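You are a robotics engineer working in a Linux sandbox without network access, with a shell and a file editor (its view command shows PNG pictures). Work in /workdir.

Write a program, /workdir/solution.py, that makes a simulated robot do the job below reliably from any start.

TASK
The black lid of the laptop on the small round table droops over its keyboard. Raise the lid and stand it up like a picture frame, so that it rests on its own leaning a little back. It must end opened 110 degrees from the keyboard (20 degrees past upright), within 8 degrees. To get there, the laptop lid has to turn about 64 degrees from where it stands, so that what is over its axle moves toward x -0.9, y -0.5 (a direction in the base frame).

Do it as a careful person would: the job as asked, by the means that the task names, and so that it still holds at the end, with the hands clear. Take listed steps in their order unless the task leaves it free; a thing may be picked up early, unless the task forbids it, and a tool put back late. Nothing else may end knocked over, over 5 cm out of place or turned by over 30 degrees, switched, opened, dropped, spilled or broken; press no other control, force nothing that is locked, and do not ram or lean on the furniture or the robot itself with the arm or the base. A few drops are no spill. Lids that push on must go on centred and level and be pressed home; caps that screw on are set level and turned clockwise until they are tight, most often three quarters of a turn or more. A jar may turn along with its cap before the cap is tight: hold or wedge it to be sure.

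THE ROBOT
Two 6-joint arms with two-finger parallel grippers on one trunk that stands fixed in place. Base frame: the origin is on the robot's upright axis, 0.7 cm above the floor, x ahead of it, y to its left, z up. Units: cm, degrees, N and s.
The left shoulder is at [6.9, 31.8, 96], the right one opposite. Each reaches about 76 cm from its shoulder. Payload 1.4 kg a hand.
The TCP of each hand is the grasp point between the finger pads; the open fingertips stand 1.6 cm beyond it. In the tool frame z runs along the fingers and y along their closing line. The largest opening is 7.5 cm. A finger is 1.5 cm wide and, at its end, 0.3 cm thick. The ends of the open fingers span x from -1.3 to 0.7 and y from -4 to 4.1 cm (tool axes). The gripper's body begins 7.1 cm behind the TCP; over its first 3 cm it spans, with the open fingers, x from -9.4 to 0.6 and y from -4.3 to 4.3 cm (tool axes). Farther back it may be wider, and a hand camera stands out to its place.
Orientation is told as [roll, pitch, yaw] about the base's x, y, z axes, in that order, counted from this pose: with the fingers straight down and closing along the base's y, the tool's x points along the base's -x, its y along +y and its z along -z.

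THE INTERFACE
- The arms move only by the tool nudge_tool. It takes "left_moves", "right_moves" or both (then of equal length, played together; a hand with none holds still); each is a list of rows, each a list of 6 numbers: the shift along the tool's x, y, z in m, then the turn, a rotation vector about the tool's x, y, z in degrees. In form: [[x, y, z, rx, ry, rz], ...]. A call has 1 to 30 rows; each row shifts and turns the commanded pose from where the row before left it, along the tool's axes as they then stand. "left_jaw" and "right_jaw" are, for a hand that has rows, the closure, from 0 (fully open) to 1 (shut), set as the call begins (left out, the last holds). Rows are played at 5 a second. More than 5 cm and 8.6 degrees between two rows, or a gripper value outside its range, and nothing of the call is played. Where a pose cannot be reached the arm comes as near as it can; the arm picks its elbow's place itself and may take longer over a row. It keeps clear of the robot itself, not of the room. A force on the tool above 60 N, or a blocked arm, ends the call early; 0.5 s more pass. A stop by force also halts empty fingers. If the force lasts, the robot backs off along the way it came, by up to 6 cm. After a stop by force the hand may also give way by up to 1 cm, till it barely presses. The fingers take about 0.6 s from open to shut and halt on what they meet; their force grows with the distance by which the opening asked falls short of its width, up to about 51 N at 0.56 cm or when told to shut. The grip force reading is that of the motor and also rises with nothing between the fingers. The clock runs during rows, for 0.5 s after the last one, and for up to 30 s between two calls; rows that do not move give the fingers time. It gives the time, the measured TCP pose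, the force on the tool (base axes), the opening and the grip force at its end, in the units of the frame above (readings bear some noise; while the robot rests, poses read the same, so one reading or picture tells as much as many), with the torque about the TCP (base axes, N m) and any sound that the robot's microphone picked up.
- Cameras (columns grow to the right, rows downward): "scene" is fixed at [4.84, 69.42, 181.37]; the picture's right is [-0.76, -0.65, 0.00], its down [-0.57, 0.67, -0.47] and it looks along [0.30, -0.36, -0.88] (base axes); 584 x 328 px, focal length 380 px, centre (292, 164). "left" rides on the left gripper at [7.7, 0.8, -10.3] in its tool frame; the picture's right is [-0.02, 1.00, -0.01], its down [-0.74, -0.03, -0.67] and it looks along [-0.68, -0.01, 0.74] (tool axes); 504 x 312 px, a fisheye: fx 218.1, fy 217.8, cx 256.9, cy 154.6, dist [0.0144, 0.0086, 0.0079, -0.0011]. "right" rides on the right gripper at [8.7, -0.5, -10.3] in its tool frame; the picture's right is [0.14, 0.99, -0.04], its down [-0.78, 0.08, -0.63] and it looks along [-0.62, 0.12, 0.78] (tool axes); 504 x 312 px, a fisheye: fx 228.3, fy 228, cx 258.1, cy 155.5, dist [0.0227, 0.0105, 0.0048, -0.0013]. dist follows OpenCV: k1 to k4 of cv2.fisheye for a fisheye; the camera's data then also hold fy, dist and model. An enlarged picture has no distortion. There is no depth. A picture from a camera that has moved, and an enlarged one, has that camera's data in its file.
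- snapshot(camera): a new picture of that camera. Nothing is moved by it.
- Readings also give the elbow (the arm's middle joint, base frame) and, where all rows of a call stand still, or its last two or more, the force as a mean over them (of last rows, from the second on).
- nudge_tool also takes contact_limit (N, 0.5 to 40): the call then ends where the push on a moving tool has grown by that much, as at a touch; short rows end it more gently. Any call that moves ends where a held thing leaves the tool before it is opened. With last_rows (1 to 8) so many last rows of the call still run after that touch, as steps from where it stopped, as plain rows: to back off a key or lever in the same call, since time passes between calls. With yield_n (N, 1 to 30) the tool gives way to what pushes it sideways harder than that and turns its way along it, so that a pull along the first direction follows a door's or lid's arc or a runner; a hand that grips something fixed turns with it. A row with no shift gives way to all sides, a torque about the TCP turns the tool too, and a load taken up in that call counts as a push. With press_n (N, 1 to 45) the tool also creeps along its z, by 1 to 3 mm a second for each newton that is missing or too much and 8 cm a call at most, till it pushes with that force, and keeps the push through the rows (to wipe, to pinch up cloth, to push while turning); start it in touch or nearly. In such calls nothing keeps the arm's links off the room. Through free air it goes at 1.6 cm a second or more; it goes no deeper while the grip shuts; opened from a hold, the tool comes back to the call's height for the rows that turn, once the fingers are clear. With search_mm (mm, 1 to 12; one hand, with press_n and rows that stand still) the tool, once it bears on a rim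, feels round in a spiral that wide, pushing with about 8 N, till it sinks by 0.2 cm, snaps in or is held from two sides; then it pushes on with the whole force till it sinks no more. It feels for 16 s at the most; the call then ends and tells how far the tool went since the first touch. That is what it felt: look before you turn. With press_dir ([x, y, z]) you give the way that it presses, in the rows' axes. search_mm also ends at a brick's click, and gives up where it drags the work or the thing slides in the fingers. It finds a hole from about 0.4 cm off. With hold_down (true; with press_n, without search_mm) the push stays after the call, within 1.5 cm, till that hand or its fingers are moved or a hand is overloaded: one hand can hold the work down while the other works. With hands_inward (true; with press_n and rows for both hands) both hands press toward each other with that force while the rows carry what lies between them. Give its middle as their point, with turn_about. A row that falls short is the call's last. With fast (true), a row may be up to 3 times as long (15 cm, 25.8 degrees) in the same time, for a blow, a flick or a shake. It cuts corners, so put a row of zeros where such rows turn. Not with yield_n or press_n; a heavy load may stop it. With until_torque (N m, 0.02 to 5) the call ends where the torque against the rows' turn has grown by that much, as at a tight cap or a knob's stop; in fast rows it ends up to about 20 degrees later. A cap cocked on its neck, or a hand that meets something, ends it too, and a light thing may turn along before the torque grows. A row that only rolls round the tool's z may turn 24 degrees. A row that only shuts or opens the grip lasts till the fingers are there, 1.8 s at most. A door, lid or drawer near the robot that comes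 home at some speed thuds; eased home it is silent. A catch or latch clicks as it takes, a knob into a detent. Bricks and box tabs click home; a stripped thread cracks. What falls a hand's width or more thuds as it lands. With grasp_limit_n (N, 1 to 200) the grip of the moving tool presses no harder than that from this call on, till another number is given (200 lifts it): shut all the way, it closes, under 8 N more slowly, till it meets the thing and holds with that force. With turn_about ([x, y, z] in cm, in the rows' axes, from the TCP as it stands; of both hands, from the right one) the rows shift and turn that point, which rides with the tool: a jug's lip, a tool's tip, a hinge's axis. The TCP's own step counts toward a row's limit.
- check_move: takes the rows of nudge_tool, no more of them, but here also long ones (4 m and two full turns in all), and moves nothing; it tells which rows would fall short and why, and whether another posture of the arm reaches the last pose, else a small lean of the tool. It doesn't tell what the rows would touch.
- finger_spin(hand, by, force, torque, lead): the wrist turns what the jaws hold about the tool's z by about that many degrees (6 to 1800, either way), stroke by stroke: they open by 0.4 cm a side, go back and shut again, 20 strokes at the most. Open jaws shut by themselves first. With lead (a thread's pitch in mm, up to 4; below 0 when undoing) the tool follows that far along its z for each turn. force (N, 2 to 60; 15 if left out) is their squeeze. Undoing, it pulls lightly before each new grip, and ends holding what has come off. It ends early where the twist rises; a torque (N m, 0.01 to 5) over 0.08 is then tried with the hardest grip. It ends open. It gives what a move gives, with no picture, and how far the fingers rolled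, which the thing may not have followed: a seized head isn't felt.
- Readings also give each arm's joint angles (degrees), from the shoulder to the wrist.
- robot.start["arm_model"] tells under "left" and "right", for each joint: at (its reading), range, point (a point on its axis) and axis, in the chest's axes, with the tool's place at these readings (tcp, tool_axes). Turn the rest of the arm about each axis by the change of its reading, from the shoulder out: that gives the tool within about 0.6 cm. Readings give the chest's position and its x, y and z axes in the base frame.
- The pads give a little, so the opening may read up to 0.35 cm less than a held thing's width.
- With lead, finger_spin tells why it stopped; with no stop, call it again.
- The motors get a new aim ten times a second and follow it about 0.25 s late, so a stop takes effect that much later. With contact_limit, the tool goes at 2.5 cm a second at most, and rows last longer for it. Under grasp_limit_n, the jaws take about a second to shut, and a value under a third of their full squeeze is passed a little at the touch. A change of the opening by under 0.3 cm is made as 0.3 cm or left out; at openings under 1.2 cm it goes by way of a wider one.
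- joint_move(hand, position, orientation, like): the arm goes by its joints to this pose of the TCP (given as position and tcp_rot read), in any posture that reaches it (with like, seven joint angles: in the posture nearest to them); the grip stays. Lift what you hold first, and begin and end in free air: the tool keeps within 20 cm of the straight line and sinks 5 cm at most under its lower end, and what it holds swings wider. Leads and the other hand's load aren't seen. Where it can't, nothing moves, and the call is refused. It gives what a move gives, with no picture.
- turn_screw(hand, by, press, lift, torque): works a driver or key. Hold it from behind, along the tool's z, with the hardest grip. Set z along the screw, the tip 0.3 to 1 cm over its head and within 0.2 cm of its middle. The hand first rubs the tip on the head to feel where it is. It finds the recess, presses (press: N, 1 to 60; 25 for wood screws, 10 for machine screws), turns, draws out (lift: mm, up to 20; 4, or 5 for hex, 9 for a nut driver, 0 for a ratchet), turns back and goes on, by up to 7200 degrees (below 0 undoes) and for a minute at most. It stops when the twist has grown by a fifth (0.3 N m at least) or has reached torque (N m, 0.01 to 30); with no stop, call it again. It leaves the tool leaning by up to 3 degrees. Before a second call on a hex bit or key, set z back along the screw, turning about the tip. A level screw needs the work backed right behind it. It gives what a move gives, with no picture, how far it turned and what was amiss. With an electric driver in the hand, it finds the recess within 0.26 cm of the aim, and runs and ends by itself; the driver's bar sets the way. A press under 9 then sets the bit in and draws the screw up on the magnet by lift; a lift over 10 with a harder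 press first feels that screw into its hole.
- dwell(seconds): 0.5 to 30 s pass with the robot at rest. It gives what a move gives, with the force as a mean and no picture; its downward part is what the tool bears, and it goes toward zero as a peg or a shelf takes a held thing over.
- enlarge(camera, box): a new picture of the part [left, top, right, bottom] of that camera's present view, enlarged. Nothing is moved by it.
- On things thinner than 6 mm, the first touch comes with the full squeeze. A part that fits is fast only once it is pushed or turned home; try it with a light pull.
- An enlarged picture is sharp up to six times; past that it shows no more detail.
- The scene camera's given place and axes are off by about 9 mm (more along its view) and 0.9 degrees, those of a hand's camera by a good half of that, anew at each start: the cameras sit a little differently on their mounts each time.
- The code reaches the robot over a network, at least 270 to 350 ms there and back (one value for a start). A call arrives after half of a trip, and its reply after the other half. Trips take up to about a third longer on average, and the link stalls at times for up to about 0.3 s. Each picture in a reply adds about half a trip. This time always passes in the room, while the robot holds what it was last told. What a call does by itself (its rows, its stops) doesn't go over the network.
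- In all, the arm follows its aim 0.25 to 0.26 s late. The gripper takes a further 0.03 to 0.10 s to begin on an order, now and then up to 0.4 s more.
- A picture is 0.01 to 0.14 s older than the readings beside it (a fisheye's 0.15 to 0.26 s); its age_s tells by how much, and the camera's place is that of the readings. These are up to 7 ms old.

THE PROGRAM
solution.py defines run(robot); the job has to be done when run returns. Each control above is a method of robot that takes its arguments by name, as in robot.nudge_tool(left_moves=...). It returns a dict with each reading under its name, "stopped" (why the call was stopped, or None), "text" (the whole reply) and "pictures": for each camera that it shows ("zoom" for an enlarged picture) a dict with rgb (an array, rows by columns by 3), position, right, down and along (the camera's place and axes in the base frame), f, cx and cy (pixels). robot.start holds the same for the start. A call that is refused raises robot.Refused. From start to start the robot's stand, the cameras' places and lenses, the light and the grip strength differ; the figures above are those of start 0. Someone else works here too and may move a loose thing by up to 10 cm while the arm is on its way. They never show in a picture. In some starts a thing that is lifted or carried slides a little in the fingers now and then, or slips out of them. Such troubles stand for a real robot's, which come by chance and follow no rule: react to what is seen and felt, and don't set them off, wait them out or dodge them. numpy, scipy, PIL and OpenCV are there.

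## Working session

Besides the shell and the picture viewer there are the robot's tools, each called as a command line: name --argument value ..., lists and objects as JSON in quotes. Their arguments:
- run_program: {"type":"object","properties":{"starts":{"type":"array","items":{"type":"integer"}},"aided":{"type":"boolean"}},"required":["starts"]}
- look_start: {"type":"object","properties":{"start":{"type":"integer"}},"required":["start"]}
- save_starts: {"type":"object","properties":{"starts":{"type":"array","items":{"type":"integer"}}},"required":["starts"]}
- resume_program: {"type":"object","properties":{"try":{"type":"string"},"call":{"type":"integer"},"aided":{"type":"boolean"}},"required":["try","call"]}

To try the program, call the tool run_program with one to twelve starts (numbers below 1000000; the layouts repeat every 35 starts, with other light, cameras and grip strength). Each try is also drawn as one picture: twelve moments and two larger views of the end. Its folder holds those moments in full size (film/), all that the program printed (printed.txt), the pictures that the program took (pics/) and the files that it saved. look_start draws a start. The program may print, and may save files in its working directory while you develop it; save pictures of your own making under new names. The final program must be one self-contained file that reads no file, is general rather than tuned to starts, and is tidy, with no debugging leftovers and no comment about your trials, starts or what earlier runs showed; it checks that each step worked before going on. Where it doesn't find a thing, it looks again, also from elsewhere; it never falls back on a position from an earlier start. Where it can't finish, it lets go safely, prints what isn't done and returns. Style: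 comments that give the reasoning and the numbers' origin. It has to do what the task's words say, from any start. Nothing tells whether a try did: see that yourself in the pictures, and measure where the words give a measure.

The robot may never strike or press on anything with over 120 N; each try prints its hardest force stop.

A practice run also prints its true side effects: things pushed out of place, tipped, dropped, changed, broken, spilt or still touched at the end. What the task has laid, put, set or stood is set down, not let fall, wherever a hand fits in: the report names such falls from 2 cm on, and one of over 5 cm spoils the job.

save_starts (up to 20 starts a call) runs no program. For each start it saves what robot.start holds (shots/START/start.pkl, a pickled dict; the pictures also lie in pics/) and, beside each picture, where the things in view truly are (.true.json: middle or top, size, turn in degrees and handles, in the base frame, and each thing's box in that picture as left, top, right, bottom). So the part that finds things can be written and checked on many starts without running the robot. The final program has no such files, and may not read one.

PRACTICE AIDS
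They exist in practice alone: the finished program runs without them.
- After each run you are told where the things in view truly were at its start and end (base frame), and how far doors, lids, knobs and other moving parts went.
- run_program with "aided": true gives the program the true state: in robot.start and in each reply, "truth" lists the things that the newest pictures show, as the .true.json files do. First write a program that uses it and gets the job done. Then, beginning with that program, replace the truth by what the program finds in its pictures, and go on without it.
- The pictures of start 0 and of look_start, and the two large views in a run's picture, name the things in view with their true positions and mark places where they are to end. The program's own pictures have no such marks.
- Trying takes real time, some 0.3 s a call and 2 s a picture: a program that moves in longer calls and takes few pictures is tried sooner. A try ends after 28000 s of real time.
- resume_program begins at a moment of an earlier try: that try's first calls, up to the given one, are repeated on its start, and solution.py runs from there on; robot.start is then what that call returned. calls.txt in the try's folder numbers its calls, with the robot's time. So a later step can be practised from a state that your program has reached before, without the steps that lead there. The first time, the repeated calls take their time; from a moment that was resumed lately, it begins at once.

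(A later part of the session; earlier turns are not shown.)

```bash
cd /workdir && wc -l src/* && cat src/1_head.py && cat src/4_job.py
```

```text
   97 src/1_head.py
  190 src/2_see.py
  314 src/3_arm.py
  507 src/4_job.py
 1108 total
"""Stand the drooping lid of a laptop up at 110 degrees.

The laptop lies loose with the back of its lid toward the robot, and its hinge may take several times
the 1 N m that the weight of its base can answer. So it is opened as a person would open it: a right
fingertip holds the palm rest down while the left hand draws the lid's top edge back. Two things help
where the left hand cannot get its fingers well behind that edge. The right hand first wedges the lid
up from beneath. If that is not enough, the laptop is drawn nearer, and put back once it is open.

Units are cm, degrees, N and N m. Places on the laptop are given in its own frame: from the middle of
the hinge, x toward the front edge of its base, y along the hinge to the robot's left, and z up.
"""
from collections import namedtuple
from contextlib import contextmanager, suppress

import cv2
import numpy as np
from scipy.optimize import least_squares
from scipy.spatial.transform import Rotation

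LOG = lambda *a, **k: None
P = {}  # LOG(
GOAL, TOLERANCE = 110., 8.
UP = np.array([0., 0., 1.])

# The laptop's build, as measured in close pictures. The screen and the back of the lid lie a little
# off the plane through the hinge's axis. Boxes are given by two corners, the lid's in its own axes.
LID_LENGTH, HALF_WIDTH, SCREEN, BACK, BASE_DEPTH, BASE_HEIGHT = 22.2, 14.8, .4, .9, 22.9, 1.5
LID = np.array([[-.2, -HALF_WIDTH, SCREEN], [LID_LENGTH, HALF_WIDTH, BACK]])
BASE = np.array([[.1, -HALF_WIDTH, -BASE_HEIGHT], [BASE_DEPTH, HALF_WIDTH, 0]])
DECK = np.array([[.1, -HALF_WIDTH, -.001], [BASE_DEPTH, HALF_WIDTH, 0]])
KEYS = np.array([[2.35, -13.55, 0], [13.35, 13.55, .001]])
CENTRE = np.array([BASE_DEPTH / 2, 0, 0])
# Where the right fingertip bears: on the palm rest, between the keys and the cable at the front edge.
SEAT = np.array([14.5, -11, 0])


class Halted(Exception):
    """A step cannot go on. The hands draw back, and the job goes on from what is then seen."""


class GivenUp(Exception):
    """The job cannot be finished."""


def turn(axis, degrees):
    """The rotation matrix about a unit axis."""
    x, y, z = axis
    cross, angle = np.array([[0, -z, y], [z, 0, -x], [-y, x, 0]]), np.radians(degrees)
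    return np.eye(3) + np.sin(angle) * cross + (1 - np.cos(angle)) * cross @ cross


def degrees_of(rotation):
    return Rotation.from_matrix(rotation).as_rotvec(degrees=True)


def unit(vectors):
    return vectors / np.linalg.norm(vectors, axis=-1, keepdims=True)


def bearing(point):
    return np.degrees(np.arctan2(point[1], point[0]))


def lid_axes(angle):
    """The lid's axes in the laptop's frame, as rows: up the lid, along the hinge, out of its back."""
    return turn([0, 1, 0], angle)


class Laptop:
    """Where the hinge is, which way the laptop faces and how far its lid is open."""

    def __init__(self, hinge, yaw, angle):
        self.hinge, self.yaw, self.angle = np.array(hinge, float), yaw, angle
        self.axes = turn(UP, yaw)

    @classmethod
    def of(cls, numbers):
        return cls(numbers[:3], *numbers[3:5])

    def numbers(self):
        return np.r_[self.hinge, self.yaw, self.angle]

    def world(self, points):
        return self.hinge + np.asarray(points) @ self.axes.T

    def local(self, points):
        return (np.asarray(points) - self.hinge) @ self.axes

    def middle(self):
        """Halfway between the centres of base and lid: the point for a camera to look at."""
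        return self.world((CENTRE + LID_LENGTH / 2 * lid_axes(self.angle)[0]) / 2)

    def opened(self, angle):
        return Laptop(self.hinge, self.yaw, angle)

    def shifted(self, shift):
        return Laptop(self.world(shift), self.yaw, self.angle)
# ---------------------------------------------------------------------------------- getting about

TRUNK = np.array([[-12, -36, 0], [12, 36, 102]])
# The other things stand left of the laptop's own place: tall ones beside it, low ones nearer by.
CLUTTER = np.array([[[2, 16, 0], [40, 60, 34]], [[-16, 16, 0], [40, 60, 9]]])
ASIDES = ([0, 0, 0], [-6, -6, 0], [6, -8, -5], [0, 8, 3])  # other viewpoints, for a look that fails
WELL_SEEN = 1.5 * CHANCE


def box_distance(points, box):
    beyond = np.maximum(box[0] - points, points - box[1])
    return np.linalg.norm(np.maximum(beyond, 0), axis=1) + np.minimum(beyond.max(axis=1), 0)


def apart(a, b):
    return np.linalg.norm(a.world(CENTRE) - b.world(CENTRE))


class Watcher(Rig):
    """Keeps track of the laptop, and takes the hands past it."""

    def __init__(self, robot):
        super().__init__(robot)
        table = find_table(robot.start['pictures'].values())
        # Until it has been seen, a laptop with an upright lid in mid-table stands in for it.
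        self.laptop = self.home = Laptop(table + BASE_HEIGHT * UP, bearing(table), 90)
        self.slips = {}
        self.busy = False  # a hand has left its viewpoint since the last look

    def other(self, arm):
        return self.left if arm is self.right else self.right

    def drawn(self):
        """How far the laptop is from its own place, toward the robot."""
        return CENTRE[0] - self.home.local(self.laptop.world(CENTRE))[0]

    def travel(self, arm, goal, opening=0):
        """Go straight if that is clear of everything by 3 cm, else by way of one or two sampled postures."""
        other = self.other(arm)
        others, sizes = other.balls(other.joints, other.width)

        def room(q):
            centres, radii = arm.balls(q, max(opening, arm.width))
            local = self.laptop.local(centres)
            return np.min([box_distance(local @ lid_axes(self.laptop.angle).T, LID), box_distance(local, BASE),
                           centres[:, 2] - self.laptop.hinge[2], box_distance(centres, TRUNK),
                           *(box_distance(self.home.local(centres), box) for box in CLUTTER),
                           (np.linalg.norm(centres[:, None] - others, axis=2) - sizes - 1.5).min(axis=1)] - radii, axis=1)

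        def clear(a, b):
            return all(np.all(room(q) > need) for q in np.linspace(a, b, 2 + int(np.abs(b - a).max() / 4)))

        start = arm.aim
        need = np.minimum(3, np.minimum(room(start), room(goal)) - .3)
        spread = np.random.default_rng(0).normal(size=(600, 6)) * np.linspace(0, 1, 600)[:, None] ** .5
        outward, inward = [start], [goal]
        for q in np.clip((start + goal) / 2 + spread * [30, 40, 50, 50, 40, 40], arm.low, arm.high):
            pairs = []
            if clear(q, start):
                outward.append(q)
                pairs += [(q, b) for b in inward]
            if clear(q, goal):
                inward.append(q)
                pairs += [(a, q) for a in outward]
            way = next((pair for pair in pairs if clear(*pair)), None)
            if way:
                for stop in (*way, goal):
                    if stop is not arm.aim:
                        self.move({arm: stop}, {arm: opening})
                if np.abs(arm.joints - goal).max() > 15:  # a free arm comes to rest within about 5 degrees
                    arm.aim = arm.joints
                    raise Halted(f'the {arm.side} arm has not got where it was sent')
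                return
        raise Halted(f'the {arm.side} hand finds no clear way')

    def sight(self, arms, anew=False):
        """The laptop as the scene camera and these hands now show it, or None if they do not.

        Its height and the cameras' slips are found anew only at first, when both hands are free.
        """
        views = {}
        for name, arm in [('scene', None)] + [(arm.side, arm) for arm in arms]:
            picture = self.robot.snapshot(camera=name)['pictures'][name]
            pivot, doubt = (arm.place(arm.joints), HAND_DOUBT) if arm else (np.array(picture['position']), SCENE_DOUBT)
            known = (np.zeros(7), doubt) if anew else (self.slips[name], doubt / 4)
            views[name] = View(picture, self.laptop.middle(), pivot, *known)
        search = (44, np.arange(36, 90, 6), 3) if anew else (20, np.arange(36, 130, 6), .01)
        fit = locate(list(views.values()), self.laptop, *search)
        LOG(self, 'sight', views=views, fit=fit)
        if max(fit.shares[1:]) < WELL_SEEN:
            return None
        if anew:
            self.slips = dict(zip(views, fit.slips))
        return fit.laptop

    def observe(self, anew=False):
        """Draw the hands back and look; if that fails, look from elsewhere."""
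        arms = [self.right, self.left]
        for aside in ASIDES:
            for arm in arms:
                self.travel(arm, view_pose(arm, self.laptop.middle(), aside))
            seen = self.sight(arms, anew)
            if seen:
                self.laptop, self.home, self.busy = seen, seen if anew else self.home, False
                return
        raise GivenUp('the laptop cannot be made out')

    def approach(self, arm, goal, opening=0):
        """Travel, and let the other hand see whether someone has moved the laptop meanwhile."""
        before = self.laptop

        def moved(seen):  # the bounds are about three times the scatter of a look
            return not seen or apart(seen, before) > 1.7 or abs(seen.yaw - before.yaw) > 4

        self.travel(arm, goal, opening)
        if not self.busy and moved(self.sight([self.other(arm)])):
            self.observe()
            if moved(self.laptop):
                self.home = Laptop.of(self.home.numbers() + self.laptop.numbers() - before.numbers())
                raise Halted('the laptop has been moved')
            self.laptop = before
            self.travel(arm, goal, opening)
        self.busy = True


# -------------------------------------------------------------------------------------------- steps

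# From the right shoulder to the seat: so far out it can press with 19 N, with 25 N, and with steep fingers.
REACH, STRONG_REACH, STEEP_REACH = 72.5, 66, 65
# From the seat: the right hand comes in from the side, over the laptop's plug and under its lid.
WAY_IN = ([-4, -14, 11], [-2, -10, 4.5], [-.5, -4, 3], [0, 0, 1.7])
WAY_OUT = ([0, 0, 1.5], [0, -3, 3], [-2, -15, 10])
# Fingers that are to back the base go right down to the table first, so as not to slide over it.
WAY_BEHIND = ([-4.5, -10, 4], [-2.5, -10, 0], [-2.5, -10, -2.5], [0, -10, -1.4])
SQUARE = dict(shut=1, wrist=70, least=0)  # a lightly loaded pinch, with the pads flat on the lid
# Pulling nearly in line with the seat does not twist the laptop. A steep right hand needs more room.
PULL_ACROSS = {FLAT: -8, STEEP: -4.5}


class Holds(Watcher):
    """The ways in which a hand takes hold of the laptop. Each lets go again, also when it is halted."""

    def __init__(self, robot):
        super().__init__(robot)
        self.seat, self.stance = SEAT, FLAT

    def distance(self):
        return np.linalg.norm(self.laptop.world(SEAT) - self.right.points[1])

    def tip(self, laptop):
        return laptop.local(self.right.place(self.right.bent(), lower_tip(self.right.width)))

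    def seated(self, stage=0, lift=0):
        return wedge_pose(self.right, self.laptop, self.stance + stage, self.seat + lift * UP)[0]

    def pressing(self, force, stage=0, opening=0):
        return self.right.pushing(self.seated(stage), lower_tip(opening), self.laptop.axes @ force)

    @contextmanager
    def holding_down(self, firmly=False):
        """Set the right fingertip on the palm rest, and feel how high that is.

        For a firm hold the fingers stand steep if they can. Once the laptop has been drawn from under
        the cable, they also bear further out, on a longer lever. An arm at full stretch swings its camera
        toward the lid's side, so it keeps 1 cm further right.
        """
        right, distance = self.right, self.distance()
        self.stance, reach = (STEEP, STEEP_REACH) if firmly and distance < STEEP_REACH else (FLAT, REACH - 1)
        self.seat = SEAT + [np.clip(reach - distance, 0, 2.5) * (firmly and self.drawn() > 8), -int(distance > 69), 0]
        outside, *way = (right.shifted(self.seated(), self.laptop.axes @ offset) for offset in WAY_IN)
        self.approach(right, outside)
        try:
            for q in way:
                self.move({right: q}, step=1.7)
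            self.move({right: self.pressing([0, 0, -12])}, step=1.5, wait=1)
            tip = self.tip(self.laptop)
            LOG(self, 'seated', st=self.stance, f=tip[0] * 10, h=tip[1] * 10, z=tip[2] * 10)
            if np.any(np.abs(tip - self.seat) > [4.5, 3, 3]):
                raise Halted('the fingertip has not found the palm rest')
            self.seat[2] = tip[2]
            yield
            self.move({right: self.pressing([0, 0, -2])}, step=2)  # lifted under load, it would drag the laptop
        finally:
            for offset in WAY_OUT:
                self.move({right: right.shifted(self.seated(), self.laptop.axes @ offset)}, {right: 0}, step=2)

    @contextmanager
    def backing(self):
        """Bring the shut left fingers up behind the base; yields their aim for a given push on it."""
        left, laptop = self.left, self.laptop
        outside, *way = (backstop_pose(left, laptop, spot) for spot in WAY_BEHIND)
        self.travel(left, outside)
        try:
            for q in way:
                self.move({left: q}, step=1.5)
            yield lambda push: left.pushing(way[-1], FINGERTIP, laptop.axes @ [push, 0, -4])
        finally:
            for q in (way[0], outside):
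                self.move({left: q}, step=2)

    @contextmanager
    def astride(self, arm, across):
        """Put the open fingers over the lid's top edge; yields that hold."""
        hook = Hook(arm, self.laptop, across)
        q, rot = hook.q, arm.pose(hook.q)[1]
        gap, ahead = -pad_normal(arm, rot), rot[:, 2]  # the far finger passes 2 cm clear of the edge
        self.approach(arm, arm.shifted(q, 2 * gap - 8 * ahead + 2 * UP), OPEN)
        try:
            self.move({arm: arm.shifted(q, 2 * gap - 3 * ahead)}, step=2)
            self.move({arm: arm.shifted(q, 2 * gap + .5 * ahead)}, step=1.5)
            if hook.skew > 60:  # the bite is shallow then: settle till the near finger rests on the lid
                self.move({arm: arm.shifted(q, .7 * gap + 1.2 * ahead - 1.5 * UP)}, step=1.5)
            self.move({arm: arm.pushing(q, [0, 0, 0], 3 * ahead - 3 * gap)}, step=1.5, wait=1)
            hook.feel()
            hook.first_radius = hook.radius
            LOG(self, 'straddled', skew=hook.skew, est=hook.angle, r=hook.radius * 10)
            yield hook
        finally:
            q = arm.bent()
            rot = arm.pose(q)[1]
            gap, ahead = -pad_normal(arm, rot) * np.interp(arm.width, [4, 7], [0, 2]), rot[:, 2]
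            with suppress(Halted):  # unload first, so that the hand does not spring
                self.move({arm: q}, step=1, grasp_limit_n=8)
            self.move({arm: arm.shifted(q, gap - ahead)}, {arm: OPEN}, step=.5, wait=2, grasp_limit_n=FULL_GRIP)
< truncated lines 328-351 >
...ng(laptop.local(top)[::2])
                normal = laptop.axes @ lid_axes(angle)[2]
                trim[2] = -12 - .7 * heave  # the tip bears down harder than the heel lifts
                lead = right.lead(q, tip, laptop.axes @ trim) + right.lead(q, top, heave * normal)
                share = right.share(q, lead)
                heave *= share
                self.move({right: q + share * lead, left: backing(max(1, .85 * heave - 3))},
                          {right: opening}, step=1.5, wait=1, grasp_limit_n=FULL_GRIP)
                lag = (top - right.place(right.bent(), heel(opening))) @ normal
                strayed = self.tip(laptop) - self.seat
                self.laptop = laptop.opened(max(angle, laptop.angle))
                LOG(self, 'wedge', s=stages[-1] * 100, heave=heave, sh=share * 100, lag=lag * 10, f=strayed[0] * 10, h=strayed[1] * 10, z=strayed[2] * 10)
                # The arm gives about 1 cm to 3 N, so this gain takes up a lag in one go.
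                heave = max(0, heave + np.clip(3 * lag, -4, 3))
                trim = np.clip(trim - .5 * (strayed - [1.3 * lag, 0, 0]), -6, 6)
                waited += 1 if share == 1 else 4
                if strayed[2] > 1.2 or heave > 27 or len(stages) == 1 and lag < .5:
                    break
                if lag < .8 and len(stages) > 1:
                    stages.pop()
                    waited = 0
            self.move({right: self.pressing([0, 0, -4], max(2, stages[-1] - 1.5), 6), left: backing(1)}, step=2)
            self.move({right: self.seated(2, 1)}, {right: 0}, step=2)
        return stages[-1] > 5.5

    def drag(self, arm, way, across, held=False):
        """Slide the laptop nearer by its lid's top edge, and a little away from the other things.

        When it is held, the right fingertip rides along and keeps it from rearing up or twisting.
        """
        laptop, turned = self.laptop, np.clip(self.home.yaw - self.laptop.yaw, -way, way)
        with self.astride(arm, across) as hook:
            def touching():
                return laptop.world([hook.pad(), self.tip(laptop)][:1 + held])

            spots, forces = laptop.local(touching()), np.array([[-2., 0], [0, 0]][:1 + held])
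            aimed = waited = 0
            while waited < 9:
                self.laptop = Laptop(laptop.world([-aimed, -.15 * aimed, 0]), laptop.yaw + turned * aimed / way, laptop.angle)
                hook.q, hook.skew = hook_pose(arm, self.laptop, across, hook.q)
                # Bearing down like this keeps the pad on the edge, and is too little to shut a soft hinge.
                goals = {arm: arm.pushing(hook.q, bite(arm, hook.skew), laptop.axes @ [*forces[0], .45 * forces[0, 0] - 4])}
                if held:
                    goals[self.right] = self.pressing([*forces[1], -12])
                self.move(goals, step=1.2)
                lags = (self.laptop.world(spots) - touching()) @ laptop.axes
                LOG(self, 'drag', d=aimed * 10, s=hook.skew, **{f'F{i}': v for i, v in enumerate(forces.ravel())}, **{f'e{i}': 10 * v for i, v in enumerate(lags.ravel())})
                forces = np.clip(forces + np.clip(1.5 * lags[:, :2], -2, 2), [-18 if held else -13, -4], [2, 4])
                following = lags[:, 0].min() > -1
                if np.abs(lags[:, 2]).max() > 2.5 or following and aimed == way:
                    break
                aimed, waited = (min(way, aimed + 1), 0) if following else (aimed, waited + 1)

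    def tug(self, hook, ahead, held, dragged=0):
        """Put the hook's torque on the lid. The right fingertip, if it holds the base, answers most of the shove."""
        aim, shove, opening, grip = hook.hauling(ahead)
        goals = {self.left: aim}
        if held:
            # The push keeps within the least friction that the fingertip may have, till it is dragged back.
            press, friction = (P.get('pr', 34), P.get('fr', .26)) if self.stance == STEEP else (30, P.get('ff', .2))
            push = np.clip(2 + .5 * shove, 0, friction * press) + np.clip(P.get('fb', 6) * dragged, 0, 3)
            goals[self.right] = self.pressing([push, 0, -press])
        self.move(goals, {self.left: opening}, step=1.5, wait=1, grasp_limit_n=grip)
        hook.feel()
        self.laptop = hook.laptop.opened(hook.angle)

    def haul(self, across, held=True, sparing=False):
        """Draw the lid up to the goal by its top edge; tells whether it got there.

        When sparing, it stops where a hand would be apt to slip, since a better hold is to be had.
        """
        laptop = self.laptop
        with self.astride(self.left, across) as hook:
            first, highest, seat, strayed = hook.angle, hook.radius, self.tip(laptop), np.zeros(3)
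            # Near the goal the felt angle's error stays as it is, so the seen angle can take it out.
            goal, widest, waited = GOAL + (first - laptop.angle) * (laptop.angle > 90), first, 0
            while True:
                if hook.shut or hook.skew < P.get('sk', 56) and hook.torque > P.get('t0', .5):
                    hook.shut = min(1, hook.shut + P.get('ds', .25))
                wanted, before = min(4, 1 + .6 * (goal - hook.angle)), hook.angle
                self.tug(hook, wanted * np.interp(hook.skew, [40, 65], [1, .25]), held, -strayed[0])
                strayed = (self.tip(laptop) - seat) * held
                LOG(self, 'pull', s=hook.skew, T=hook.torque * 10, est=hook.angle, r=hook.radius * 10, f=10 * strayed[0], h=10 * strayed[1], z=10 * strayed[2])
                widest, waited = (hook.angle, 0) if hook.angle > widest + 1 else (widest, waited + 1)
                arrived, highest = hook.angle > goal - 1, max(highest, hook.radius)
                # A laptop that slides takes the fingertip along, and its lid's edge comes nearer without rising.
                dragged = np.hypot(min(0, strayed[0]), strayed[1]) > (5 if hook.angle > 90 else 1.4)
                sinking = hook.angle < min(85, first + 20) and hook.radius < highest - P.get('sink', .8)
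                slipped = strayed[0] > 3 or abs(strayed[2]) > 1.2 or not 17 < hook.radius < LID_LENGTH + 3.5
                straining = hook.torque > np.interp(hook.skew, [45, 52, 70], [7, 2.9, 1.8]) or strayed[0] > .6
                if arrived or dragged or sinking or slipped or sparing and straining or waited > 14:
                    break
                # The arm gives 4 degrees to 1 N m, so this takes up two thirds of what the lid has lagged.
                change = np.clip(.16 * (.8 * wanted - hook.angle + before), -1, .15 if 0 < hook.shut < 1 else .55)
                hook.torque = np.clip(hook.torque + change, 0, 6.5 if held else 2)
            for share in (.6, .4):  # arms and grip ease off together, or the one that still pushes would run away
                hook.torque *= share
                self.tug(hook, 0, held)
                LOG(self, 'ease', est=hook.angle)
        return arrived

    def pull(self, sparing=False):
        """Set the lid to the goal while the base is held down; tells whether it got there."""
        with self.holding_down(firmly=True):
            self.move({self.right: self.pressing([2, 0, -28])}, step=1.5)
            if self.laptop.angle > GOAL:
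                return self.guide(self.laptop.opened(GOAL))
            return self.haul(PULL_ACROSS[self.stance], sparing=sparing)

    def guide(self, end):
        """Pinch the middle of the lid's top edge, and lead the laptop to this place and angle."""
        left, laptop = self.left, self.laptop
        with self.astride(left, 0) as hook:
            q = hook_pose(left, laptop, 0, hook.q, **SQUARE)[0]
            self.move({left: q}, {left: 3}, step=1.5)
            self.move({left: q}, {left: 0}, wait=5, grasp_limit_n=35)
            LOG(self, 'pinched')
            if left.width < EMPTY:
                raise Halted('the fingers have missed the lid')
            offset, way = left.bent() - q, end.numbers() - laptop.numbers()
            # The lead begins as 3 N against the table's friction, and then takes up whatever lag is left.
            lead = left.lead(q, laptop.hinge + 8 * UP, 3 * way[:3] / max(1, np.linalg.norm(way[:3])))
            count = 1 + int(np.linalg.norm(way / [2, 2, 2, 5, 5]))
            for share in np.minimum(np.arange(1, count + 8) / count, 1):
                self.laptop = Laptop.of(laptop.numbers() + share * way)
                q = hook_pose(left, self.laptop, 0, q, **SQUARE)[0]
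                self.move({left: q + left.share(q, lead) * lead}, step=.8)
                lead = np.clip(lead + .6 * (q + offset - left.bent()), -15, 15)
                LOG(self, 'guide', **{f'l{i}': v for i, v in enumerate(lead)}, lag=10 * np.linalg.norm(left.place(q + offset) - left.place(left.bent())))
                if share == 1 and np.linalg.norm((left.place(q + offset) - left.place(left.bent()))[:2]) < .4:
                    return True
        return False


# ---------------------------------------------------------------------------------------------- job

# How far the laptop may be drawn in for a better hold, and to get it within reach at all: the table
# behind it is free that far, and its rear corners come to the table's edge at 22 cm.
ROOM, MOST_ROOM = 11.5, 20
GOOD_SKEW = 32  # from here on a pinch holds the stiffest hinge; each cm nearer gains about 2.5 degrees


class Job(Hands):
    """Chooses each step from what the last look showed and from what the hands have found out."""

    def __init__(self, robot):
        super().__init__(robot)
        self.stiff = self.loose = self.sticky = False  # the hinge, the hinge, the table
        self.wedged = self.guided = False
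        self.drags, self.failures, self.stroke = 0, 0, 3.5

    def skew(self, arm, across):
        return hook_pose(arm, self.laptop, across)[1]

    def fetch(self, arm, way):
        """Draw the laptop nearer with one hand, by short strokes until it has been seen to slide.

        Taking it to one side of its middle steers it, and walks it over a sticky table.
        """
        before, twist = self.laptop, self.home.yaw - self.laptop.yaw
        choices = (np.clip(twist / 3, -2, 2), -3) if not self.sticky else (5, 2) if twist > 4 else ()
        self.drag(arm, min(way, self.stroke), next((across for across in choices if self.skew(arm, across) < MAX_SKEW), -6))
        self.observe()
        self.loose = self.laptop.angle > before.angle + 5
        slid = apart(self.laptop, before) > .4 * min(way, self.stroke)
        self.sticky |= not (slid or self.loose)
        self.stroke = 3.5 if self.sticky else 8

    def improve_hold(self, way):
        """Draw the laptop nearer with both hands, or with the right till the left can get behind the lid."""
        self.drags += 1
        for across, most in ((-4, 62), (-2, 68), (0, 72), (2, MAX_SKEW - 1)):
            if self.skew(self.left, across) < most:
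                with self.holding_down():
                    self.drag(self.left, min(way, 8 - across), across, held=True)
                return self.observe()
        self.fetch(self.right, way)

    def raise_lid(self):
        laptop = self.laptop
        distance, drawn = self.distance(), self.drawn()
        if distance > REACH and drawn < MOST_ROOM and self.skew(self.left, 0) < MAX_SKEW:
            return self.fetch(self.left, distance - REACH + 2)
        skew = self.skew(self.left, PULL_ACROSS[FLAT])
        way = max(min(ROOM - drawn, (skew - GOOD_SKEW) / 2.5), min(MOST_ROOM - drawn, distance - STRONG_REACH))
        may_drag = way > 2.5 and self.drags < 4 + 3 * self.sticky
        may_wedge = not self.wedged and skew > (54 if self.stiff else 48) and laptop.angle < 64
        if may_wedge:
            self.wedged = True
            self.stiff |= not self.wedge()
        elif may_drag and (self.stiff or skew > 72):
            self.improve_hold(way)
            # Nearer by, the right arm is stronger, so the wedge is worth one more go at the end of the way.
            self.wedged = apart(self.laptop, self.home) < ROOM - 2.5
            return
        elif skew > MAX_SKEW + 1:
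            raise GivenUp('the left hand cannot get behind the lid')
        elif self.failures > 3:
            raise GivenUp('the hinge is too stiff for the hold that the hands can get')
        else:
            self.stiff |= not self.pull(sparing=may_drag)
        self.observe()
        self.failures += not (may_wedge or may_drag) and self.laptop.angle < laptop.angle + 3 + 4 * apart(self.laptop, laptop)

    def step(self):
        """Do the next thing and look at what came of it; tells whether there was anything to do."""
        laptop, home = self.laptop, self.home
        if apart(laptop, home) > MOST_ROOM + 6 or abs(laptop.yaw - home.yaw) > 45:
            raise GivenUp('the laptop has slid too far to go on safely')
        # A look is good to about 1.5 degrees. While the lid is still to hand, less is put up with.
        short = GOAL - laptop.angle > (TOLERANCE - 1.5 if self.guided else 4.5)
        over = laptop.angle - GOAL > TOLERANCE - 2.5
        if short and not self.loose:
            self.raise_lid()
            return True
        if short:
            self.loose = self.haul(0, held=False)
        elif over and not self.loose and self.distance() < REACH:
            self.pull()
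        elif over or apart(laptop, home) > 3.8 or abs(laptop.yaw - home.yaw) > 20:
            # The cable on the palm rest slips off when the laptop is drawn in, and is pushed ahead of it on
            # the way back. Stopping 2.5 cm short keeps both of them within 5 cm of their places.
            self.guided = True
            self.guide(home.shifted([-2.5, 0, 0]).opened(GOAL if over or self.loose else laptop.angle))
        else:
            return False
        self.observe()
        return True

    def work(self):
        for _ in range(2):  # the first look only aims the second
            self.observe(anew=True)
        unsure = False
        for _ in range(20):
            try:
                if unsure:
                    self.observe()
                unsure = False
                if not self.step():
                    return
            except Halted as why:
                print(f'A step was halted: {why}')
                unsure = True
        raise GivenUp('the steps have run out')

    def withdraw(self):
        for arm in (self.left, self.right):
            self.travel(arm, view_pose(arm, self.laptop.middle()))


def run(robot):
    job = Job(robot)
    try:
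        job.work()
        print(f'Done: the lid stands at {job.laptop.angle:.0f} degrees.')
    except (GivenUp, Halted, robot.Refused) as why:
        print(f'Not done: {why}. The lid was last at {job.laptop.angle:.0f} degrees, '
              f'and the laptop {apart(job.laptop, job.home):.0f} cm from its place.')
        with suppress(Halted, robot.Refused):
            job.withdraw()
```

```bash
cd /workdir && cat src/3_arm.py
```

```text
# --------------------------------------------------------------------------------------------- arms

JOINTS = [0, 1, 3, 4, 5, 6]  # the third of the seven readings never moves
# The joints give like springs, so a hand pushes by being aimed beyond what it touches. These rates
# (N m a radian) come from the force readings set against how far the joints then lag.
STIFFNESS = np.array([80., 80., 80., 10., 10., 10.])
FLEX = .075  # the links bend by this share of the lag on top of it, unseen by the motors
# An arm counts as blocked once one joint lags by 28.6 degrees, or its strain comes to about 40: the
# tool's lag in cm plus half its lag in degrees.
MAX_LAG, MAX_STRAIN = 26, 37.5
OPEN, EMPTY = 7.5, .2  # the widest opening, and one that is too narrow to have the lid in it
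FULL_GRIP = 200  # lifts the limit on the grip


class Arm:
    """An arm's kinematics and give. Its postures are arrays of the six joint angles."""

    def __init__(self, start, side):
        self.side, self.mirror = side, -1 if side == 'left' else 1
        model = start['arm_model'][side]
        chest, axes = np.array(start['chest position']), np.array(start['chest axes'])
        self.at = np.array(model['at'])[JOINTS]
        self.points = np.array(model['point'])[JOINTS] @ axes + chest
        self.axes = unit(np.array(model['axis'])[JOINTS] @ axes)
        self.tcp = np.array(model['tcp']) @ axes + chest
        self.tool = Rotation.from_matrix((np.array(model['tool_axes']) @ axes).T).as_matrix()
        # Margins leave the joints room to push, and keep the elbow from stretching or folding fully.
        low, high = np.array(model['range'])[JOINTS].T
        self.low, self.high = low + [8, 8, 22, 8, 8, 8], high - [8, 8, 27, 18, 8, 3]
        self.aim = self.at.copy()
        self.read(start)

    def read(self, reply):
        self.joints = np.array(reply[self.side + '_joint angles'])[JOINTS]
        self.width = reply[self.side + '_width']
        self.force = np.array(reply[self.side + '_contact_force'])
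        self.torque = np.array(reply[self.side + '_wrist_torque'])

    def chain(self, q):
        """The TCP, the tool's axes as columns, and a point and the axis of each joint."""
        rot, shift, points, axes = np.eye(3), np.zeros(3), [], []
        for point, axis, angle in zip(self.points, self.axes, q - self.at):
            points.append(rot @ point + shift)
            axes.append(rot @ axis)
            step = turn(axis, angle)
            shift, rot = shift + rot @ (point - step @ point), rot @ step
        return rot @ self.tcp + shift, rot @ self.tool, np.array(points), np.array(axes)

    def pose(self, q):
        return self.chain(q)[:2]

    def place(self, q, on_tool=(0, 0, 0)):
        p, r = self.pose(q)
        return p + np.asarray(on_tool) @ r.T

    def bent(self):
        """The posture that the arm truly has under its load."""
        return self.joints - FLEX * (self.aim - self.joints)

    def balls(self, q, opening):
        """Centres and radii of balls that cover the fingers, the gripper, its camera and the forearm."""
        points, axes = self.chain(q)[2:]
        finger = np.array([[0, 0, 1, .8], [-1.5, 0, -2.5, 2], [-1.5, 1.4, -7, 2.5], [-7.5, 1.4, -7, 2.5]])
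        finger[:, 1] += opening / 2
        hand = np.vstack([finger, finger * [1, -1, 1, 1],
                          [[-4.5, 0, -12, 3.5], [-4.5, 0, -17, 3.5], [4, 0, -12, 1], [9, 0, -11.8, 2.5]]])
        crook = points[3] + .97 * turn(axes[2], 14) @ (points[2] - points[3])  # 6 cm off the elbow's axis
        links = np.vstack([np.linspace(crook, points[3], 5), (points[3] + points[4]) / 2])
        return np.vstack([self.place(q, hand[:, :3]), links]), np.r_[hand[:, 3], 6, 6, 5, 4, 4, 4]

    def solve(self, errors, seed, hold=.01):
        """The posture near the seed that makes the errors least."""
        seed = np.asarray(seed, float)
        return least_squares(lambda q: np.r_[errors(q), hold * (q - seed)], np.clip(seed, self.low + .1, self.high - .1),
                             bounds=(self.low, self.high), xtol=1e-4, ftol=1e-4).x

    def reach(self, point, rot, seed, on_tool=(0, 0, 0), cm_per_degree=.1):
        def errors(q):
            p, r = self.pose(q)
            return np.r_[p + r @ on_tool - point, cm_per_degree * degrees_of(rot.T @ r)]
        return self.solve(errors, seed, .001)

    def shifted(self, q, shift):
        p, r = self.pose(q)
        return self.reach(p + shift, r, q)

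    def lead(self, q, point, force, moment=(0, 0, 0)):
        """How far beyond a posture the joints must be aimed to put this load on that point."""
        _, _, points, axes = self.chain(q)
        torques = np.sum(axes * (np.cross((point - points) / 100, force) + moment), axis=1)
        return np.degrees(torques / STIFFNESS) * (1 + FLEX)

    def strain(self, aim):
        (p0, r0), (p1, r1) = self.pose(self.joints), self.pose(aim)
        return np.linalg.norm(p1 - p0) + np.linalg.norm(degrees_of(r0.T @ r1)) / 2

    def share(self, q, lead):
        """The share of a lead that the arm can give without counting as blocked."""
        for share in np.linspace(1, 0, 41):
            aim = q + share * lead
            if np.abs(aim - self.joints).max() <= MAX_LAG and self.strain(aim) <= MAX_STRAIN:
                break
        return share

    def pushing(self, q, on_tool, force):
        lead = self.lead(q, self.place(q, on_tool), force)
        return q + self.share(q, lead) * lead

    def went_slack(self):
        """Has the robot dropped a far aim? The shoulder then bears much less than its lag would give."""
        lag = (self.aim - self.joints)[1]
        borne = -self.lead(self.joints, self.place(self.joints), self.force, self.torque)[1]
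        return self.strain(self.aim) > 25 and lag > 7 and borne < .3 * lag


class Rig:
    """Both arms, moved together by their joints."""

    def __init__(self, robot):
        self.robot = robot
        self.left, self.right = Arm(robot.start, 'left'), Arm(robot.start, 'right')

    def move(self, goals, jaws=None, **options):
        """Aim each arm at its goal, and set its jaws to that opening."""
        for _ in range(3):
            aims = {arm: goals.get(arm, arm.aim) for arm in (self.left, self.right)}
            stopped = self.play(goals, jaws or {}, **options)
            if not stopped:
                return
            # The robot also stops when just one finger lifts off a lid that is still between the jaws.
            if 'held thing' not in stopped or all(arm.width < EMPTY for arm in goals):
                break
            goals = aims
        raise Halted(stopped)

    def play(self, goals, jaws, step=3., wait=0, **options):
        """Go in rows of at most step cm and 2.2 times as many degrees; tells what stopped them, if anything."""
        count = 1
        while True:
            paths = {arm: [arm.pose(q) for q in np.linspace(arm.aim, goal, count + 1)] for arm, goal in goals.items()}
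            rows = {arm: np.array([[*(r0.T @ (p1 - p0) / 100), *degrees_of(r0.T @ r1)]
                                   for (p0, r0), (p1, r1) in zip(path, path[1:])] + [[0] * 6] * wait)
                    for arm, path in paths.items()}
            longest = (np.linalg.norm(np.vstack(list(rows.values())).reshape(-1, 2, 3), axis=2) * [100, 1 / 2.2]).max()
            if longest <= step:
                break
            count = max(count + 1, int(count * longest / step))
        for arm, opening in jaws.items():
            options[arm.side + '_jaw'] = float(np.clip(1 - opening / OPEN, 0, 1))
        for first in range(0, count + wait, 30):
            moves = {arm.side + '_moves': rows[arm][first:first + 30].tolist() for arm in goals}
            reply = self.robot.nudge_tool(**moves, **options)
            if reply['stopped']:
                break
        for arm in (self.left, self.right):
            arm.read(reply)
            arm.aim = goals.get(arm, arm.aim)
        if reply['stopped'] or any(arm.went_slack() for arm in goals):
            for arm in (self.left, self.right):  # a stop puts both aims where the hands are
                arm.aim = arm.joints + np.clip(FLEX * (arm.aim - arm.joints), -2, 2)
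            return reply['stopped'] or 'the arms went slack'
        return None


# ----------------------------------------------------------------------------------- hand postures

# From the laptop's middle, along and across the robot's line to it. From so high up most of the lid
# stands against the table, and the two cameras see it from behind and from the side.
EYES = dict(left=[-21, 18, 46], right=[-16, -32, 39])
CAMERA = np.array([9, 0, -11.8])  # the middle of a hand camera's housing, in tool axes
FINGERTIP = np.array([0, 0, 1.6])
# The right hand as a wedge under the lid: stage, opening, yaw, pitch, roll. It goes in lying flat,
# low enough for a lid at 45 degrees. With its tip kept on the seat it then rolls upright and opens,
# so that the top corner of the gripper, its heel, rises.
WEDGE = np.array([[-1, 0, 76, 60, 52], [0, 0, 74, 26, 68], [2, 0, 76, 36, 32], [3, 0, 82, 39, 13],
                  [4, 4, 85, 39, 12], [5, OPEN, 86, 39, 11], [6, OPEN, 88, 42, 2]])
# Fingers that stand steeper than 50 degrees bear on their pads, with twice the friction of their bare
# tips, and the wrist has less to carry. That takes more reach, though.
STEEP, FLAT = -1, 0
MAX_SKEW = 77  # any flatter, and the far finger lands on the lid's back instead of behind its edge


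def pointing(laptop, yaw, pitch, roll):
    """Tool axes with the fingers turned left of the laptop's x by yaw, and down by pitch."""
    return laptop.axes @ Rotation.from_euler('ZYZ', [yaw, 90 + pitch, roll], degrees=True).as_matrix()


def view_pose(arm, target, aside=(0, 0, 0)):
    """Show the target in the part of the hand's picture that lies beside the shut fingers."""
    eye = target + turn(UP, bearing(target)) @ np.add(EYES[arm.side], aside)

    def errors(q):
        p, r = arm.pose(q)
        camera = p + r @ CAMERA
        return np.r_[.3 * (camera - eye), 40 * (unit((target - camera) @ r) - [-.4, .49 * arm.mirror, .775])]
    return arm.solve(errors, [20, 10, 70, 50, 90, -60])


def lower_tip(opening):
    return np.array([.7, -opening / 2 - .25, 1.6])


def heel(opening):
    return np.array([-9.4, max(4.3, opening / 2 + 2.8), -7])


def wedge_pose(arm, laptop, stage, spot, seed=None):
    """The posture and opening for a stage of the wedge, with the camera kept off the table and the lid."""
    opening, yaw, pitch, roll = (np.interp(stage, WEDGE[:, 0], column) for column in WEDGE.T[1:])
    wanted, tip = pointing(laptop, yaw, pitch, roll), lower_tip(opening)

    def errors(q):
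        p, r = arm.pose(q)
        off, (_, across, up) = laptop.axes.T @ (r - wanted), r @ (CAMERA - tip) @ laptop.axes
        return np.r_[2 * (p + r @ tip - laptop.world(spot)), 30 * off[2, 1],
                     [5, 5, 10] * off[:, 2], 3 * max(0, 2.4 - up), max(0, across + 9)]
    if seed is None:
        seed = arm.reach(laptop.world(spot), wanted, [5, 70, 60, 0, 45, 25], tip, cm_per_degree=.02)
    return arm.solve(errors, seed, .002), opening


def backstop_pose(arm, laptop, spot):
    """Shut fingers pointing at the laptop from behind, low enough to pass under a lid that rises."""
    point = laptop.world(spot)
    seed = [arm.mirror * bearing(point - arm.points[0]), 60, 90, -30, 97, -85]
    return arm.reach(point, pointing(laptop, -20, 33, 90), seed, FINGERTIP, cm_per_degree=.02)


def pad_normal(arm, rot):
    """From the far finger, which goes behind the lid, toward the near one."""
    return rot[:, 1] * arm.mirror


def skew_of(arm, rot, laptop):
    """The angle between the pads and the lid. A far or low lid can only be taken askew."""
    along, _, normal = lid_axes(laptop.angle) @ (pad_normal(arm, rot) @ laptop.axes)
    return np.degrees(np.arctan2(-along, normal))


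def bite(arm, skew, shut=0):
    """Where the lid's edge lies on the far pad: 3.5 cm in, or as deep as the near finger allows.

    At shut 0 the jaws are wide open; at 1 the near fingertip touches the lid's back.
    """
    skew, thickness = np.radians(np.clip(skew, 5, MAX_SKEW - 1)), BACK - SCREEN
    depth = min(3.5, OPEN / np.tan(skew) - thickness / np.sin(skew))
    opening = OPEN + shut * (depth * np.tan(skew) + thickness / np.cos(skew) - OPEN)
    return FINGERTIP + [-.3, -arm.mirror * opening / 2, -depth]


def hook_pose(arm, laptop, across, seed=(25, 65, 30, 50, 88, -65), shut=0, wrist=66, least=6):
    """The posture astride the lid's top edge with the skew nearest to least, and that skew.

    The wrist is bent no further than given, since it must be aimed further still to pull.
    """
    edge = [LID_LENGTH, across, SCREEN] @ lid_axes(laptop.angle)

    def errors(q):
        p, r = arm.pose(q)
        skew = skew_of(arm, r, laptop)
        return np.r_[[10, 2, 10] * (laptop.local(p + r @ bite(arm, skew, shut)) - edge),
                     [30, 3] * (laptop.axes[:, 1] @ r[:, 1:]), .05 * (skew - least), .5 * max(0, q[3] - wrist)]
    q = arm.solve(errors, seed)
    return q, skew_of(arm, arm.pose(q)[1], laptop)


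class Hook:
    """A hand astride the lid's top edge, and the torque that it has found the lid to need."""

    def __init__(self, arm, laptop, across):
        self.arm, self.laptop, self.across, self.angle = arm, laptop, across, laptop.angle
        self.q, self.skew = hook_pose(arm, laptop, across)
        self.torque = self.shut = 0
        self.radius = self.first_radius = LID_LENGTH

    def pad(self):
        return self.laptop.local(self.arm.place(self.arm.bent(), bite(self.arm, self.skew) * [1, self.arm.width / OPEN, 1]))

    def feel(self):
        edge = self.pad()[::2]
        self.angle, self.radius = bearing(edge), np.linalg.norm(edge)

    def hauling(self, ahead):
        """How the hand puts its torque on a lid so many degrees further on: aim, shove, opening and grip.

        A skewed pad would slide off the edge, so the hand also pushes down along the lid, enough to keep
        its force within the pad's friction cone. That is taken as 17 degrees where the bite is shallow, as 28
        where a slide can be caught in time, and wider still where the arm is too weak for it.
        Shut fingers add a couple between the far pad and the near tip, which does not shove the laptop.
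        """
        arm, torque, laptop = self.arm, self.torque, self.laptop.opened(self.angle + ahead)
        # The harder the pull, the more of the wrist's range is kept for aiming beyond the posture.
        q, skew = hook_pose(arm, laptop, self.across, self.q, self.shut, np.interp(torque, [1.5, 3.5], [66, 56]))
        along, hinge, normal = lid_axes(laptop.angle)
        pad = bite(arm, skew, self.shut)
        span = np.hypot(2 * pad[1], FINGERTIP[2] - pad[2]) / 100
        by_couple = np.interp(skew, [20, 35, 55, 68], [.9 * torque, .55 * torque - .8, .45 * torque - .7, 0])
        couple = np.clip(max(by_couple, .9 * min(1, torque)) / span, 3, 40) * (self.shut == 1)
        force = (torque - couple * span) * 100 / LID_LENGTH
        for cone in np.arange(np.interp(skew, [40, 60], [28, 17]), 36, 3):
            least = np.interp(laptop.angle, [65, 85], [0, 1]) * max(.7 * force, 4 * self.shut)
            inward = 2 + max((force + couple + 3) * np.tan(np.radians(skew + ahead - cone)), least)
            inward += np.clip(8 * (self.radius - self.first_radius), 0, 12)  # the pad has begun to slide
            if self.shut < 1:
                inward = min(inward, (force + 3) * np.tan(np.radians(min(80, skew + 10))))
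            push = force * normal - inward * along
            lead = arm.lead(q, arm.place(q, pad), laptop.axes @ push, -couple * span * laptop.axes @ hinge)
            share = arm.share(q, lead)
            if share == 1:
                break
        self.q, self.skew, self.torque = q, skew, share * torque
        grip = ((force + 2 * couple) * np.cos(np.radians(skew)) + inward * np.sin(np.radians(skew))) / 2
        grip = max(8, grip * np.interp(skew, [10, 20], [1.4, 1]))
        return q + share * lead, -push[0], *((0, float(grip)) if self.shut == 1 else (2 * pad[1], FULL_GRIP))
```

```bash
cd /workdir && sed -n 225,262p src/4_job.py; cat build.py; cat wrap.py | head -80; cat ed.py
```

```text
            self.move({arm: arm.shifted(q, gap - 8 * ahead + 2 * UP)}, step=2)
            LOG(self, 'off')


class Hands(Holds):
    """What the hands do to the laptop."""

    def wedge(self):
        """Prise the lid up with the right hand's heel; tells whether the hand got through its stroke.

        The push on the sloping screen would shove the laptop toward the robot, so the left fingers
        back its rear edge.
        """
        left, right, laptop = self.left, self.right, self.laptop
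        # The stroke begins at the stage where the heel is still just clear of the screen.
        stages = list(np.arange(6, np.interp(laptop.angle, [46, 54, 62], [1.6, 2.8, 3.6]), -.2))
        with self.holding_down(), self.backing() as backing:
            self.move({right: self.seated(lift=1)}, step=2)
            self.move({right: self.seated(min(stages[-1] - .1, 3), .7)}, step=2)
            q, heave, trim, waited = self.seated(stages[-1]), 0., np.zeros(3), 0
            while waited < 12:
                q, opening = wedge_pose(right, laptop, stages[-1], self.seat, q)
                tip, top = right.place(q, [lower_tip(opening), heel(opening)])
                angle = bearing(laptop.local(top)[::2])
                normal = laptop.axes @ lid_axes(angle)[2]
                trim[2] = -12 - .7 * heave  # the tip bears down harder than the heel lifts
                lead = right.lead(q, tip, laptop.axes @ trim) + right.lead(q, top, heave * normal)
                share = right.share(q, lead)
                heave *= share
                self.move({right: q + share * lead, left: backing(max(1, .85 * heave - 3))},
                          {right: opening}, step=1.5, wait=1, grasp_limit_n=FULL_GRIP)
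                lag = (top - right.place(right.bent(), heel(opening))) @ normal
                strayed = self.tip(laptop) - self.seat
                self.laptop = laptop.opened(max(angle, laptop.angle))
                LOG(self, 'wedge', s=stages[-1] * 100, heave=heave, sh=share * 100, lag=lag * 10, f=strayed[0] * 10, h=strayed[1] * 10, z=strayed[2] * 10)
                # The arm gives about 1 cm to 3 N, so this gain takes up a lag in one go.
                heave = max(0, heave + np.clip(3 * lag, -4, 3))
                trim = np.clip(trim - .5 * (strayed - [1.3 * lag, 0, 0]), -6, 6)
import glob,sys
src='\n\n'.join(open(f).read() for f in sorted(glob.glob('/workdir/src/*.py')))
open('/workdir/dev.py','w').write(src)
open('/workdir/final.py','w').write(''.join(l for l in src.splitlines(True) if 'LOG(' not in l and not l.startswith('LOG =')))
import sys; sys.path.insert(0,'/workdir')
import pickle, time, numpy as np, dev
from lib import truth, lidframe
def run(robot):
    data=[];lines=[];short=[];forces=[];moves=[];snaps=[];first={};errs=[];shares=[]
    class Spy:
        def __getattr__(s,n): return getattr(robot,n)
        def nudge_tool(s,**kw):
            r=robot.nudge_tool(**kw);moves[-1]['calls'].append((kw,{k:v for k,v in r.items() if k not in('pictures','truth')}));return r
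        def snapshot(s,**kw):
            r=robot.snapshot(**kw);snaps.append(r);return r
    def log(j,tag,**k):
        if tag=='sight':
            fit=k['fit'];got=None
            for r in snaps: got=truth(r,'laptop lid') or got
            T=None
            if got:
                O,f,h,th=lidframe(got);T=dev.Laptop(O,np.degrees(np.arctan2(f[1],f[0])),th)
            data.append(dict(pics={c:p for r in snaps for c,p in r['pictures'].items()},true=T and T.numbers(),near=j.laptop.numbers(),home=j.home.numbers(),fit=fit.laptop.numbers(),slips=fit.slips,shares=fit.shares,views={c:(v.pivot,v.slip,v.doubt) for c,v in k['views'].items()},things=[r.get('truth') for r in snaps]))
            snaps.clear();L=T or fit.laptop;first.setdefault('L',L);d=first['L'].local(L.world(dev.CENTRE))-dev.CENTRE
            s=f'{L.angle:.0f}({d[0]:.0f} {d[1]:.0f}){L.yaw-first["L"].yaw:.0f}'.replace('-0','0')
            e=np.r_[L.local(fit.laptop.hinge),(fit.laptop.numbers()-L.numbers())[3:]]
            if len(data)>1: errs.append(e)
            shares.append(max(fit.shares[1:]))
            lines.append(f'sight {s} err {e.round(1)} shares {np.round(fit.shares,2)}')
            if not short or not short[-1].endswith(s+'|'): short.append(s+'|')
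            return
        if tag=='pull':forces.append(k['T'])
        lines.append(tag+' '+' '.join('%s %.0f'%x for x in k.items())+' w%.1f %.1f'%(j.left.width,j.right.width)+f' F {j.left.force.round(0)} {j.right.force.round(0)}')
    dev.LOG=log;old=dev.Rig.move
    def move(self,goals,*a,**k):
        moves.append(dict(before={x.side:(x.aim.copy(),x.joints.copy()) for x in(self.left,self.right)},goals={x.side:q for x,q in goals.items()},calls=[],line=len(lines)));return old(self,goals,*a,**k)
    dev.Rig.move=move
    for nm in('wedge','drag','pull','guide','haul'):
        def wrap(j,*a,f=getattr(dev.Hands,nm),nm=nm,**k):
            if nm=='haul' and k.get('held',True): return f(j,*a,**k)
            short.append((nm[0].upper() if nm!='drag' else ('D' if k.get('held') else a[0].side[0].upper())+'%+.0f'%a[2])+' ');return f(j,*a,**k)
        setattr(dev.Hands,nm,wrap)
    t=time.process_time()
    try: dev.run(Spy())
    finally:
        pickle.dump((({k:v for k,v in robot.start.items() if k!='pictures'}),moves),open('moves.pkl','wb'));pickle.dump(data,open('data.pkl','wb'))
        open('log.txt','w').write('\n'.join(lines)+'\n')
        print('T%.0f'%np.median(forces or [0]),''.join(short),'err',' '.join('%.1f'%x for x in np.abs(errs).max(axis=0)),'sh %.2f'%min(shares),'cpu %.0f'%(time.process_time()-t))
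import glob
def sub(a,b,cnt=1):
    hits=[f for f in glob.glob('/workdir/src/*.py') if a in open(f).read()]
    assert len(hits)==1,(len(hits),a)
    s=open(hits[0]).read();assert s.count(a)==cnt,(s.count(a),a);open(hits[0],'w').write(s.replace(a,b))
```

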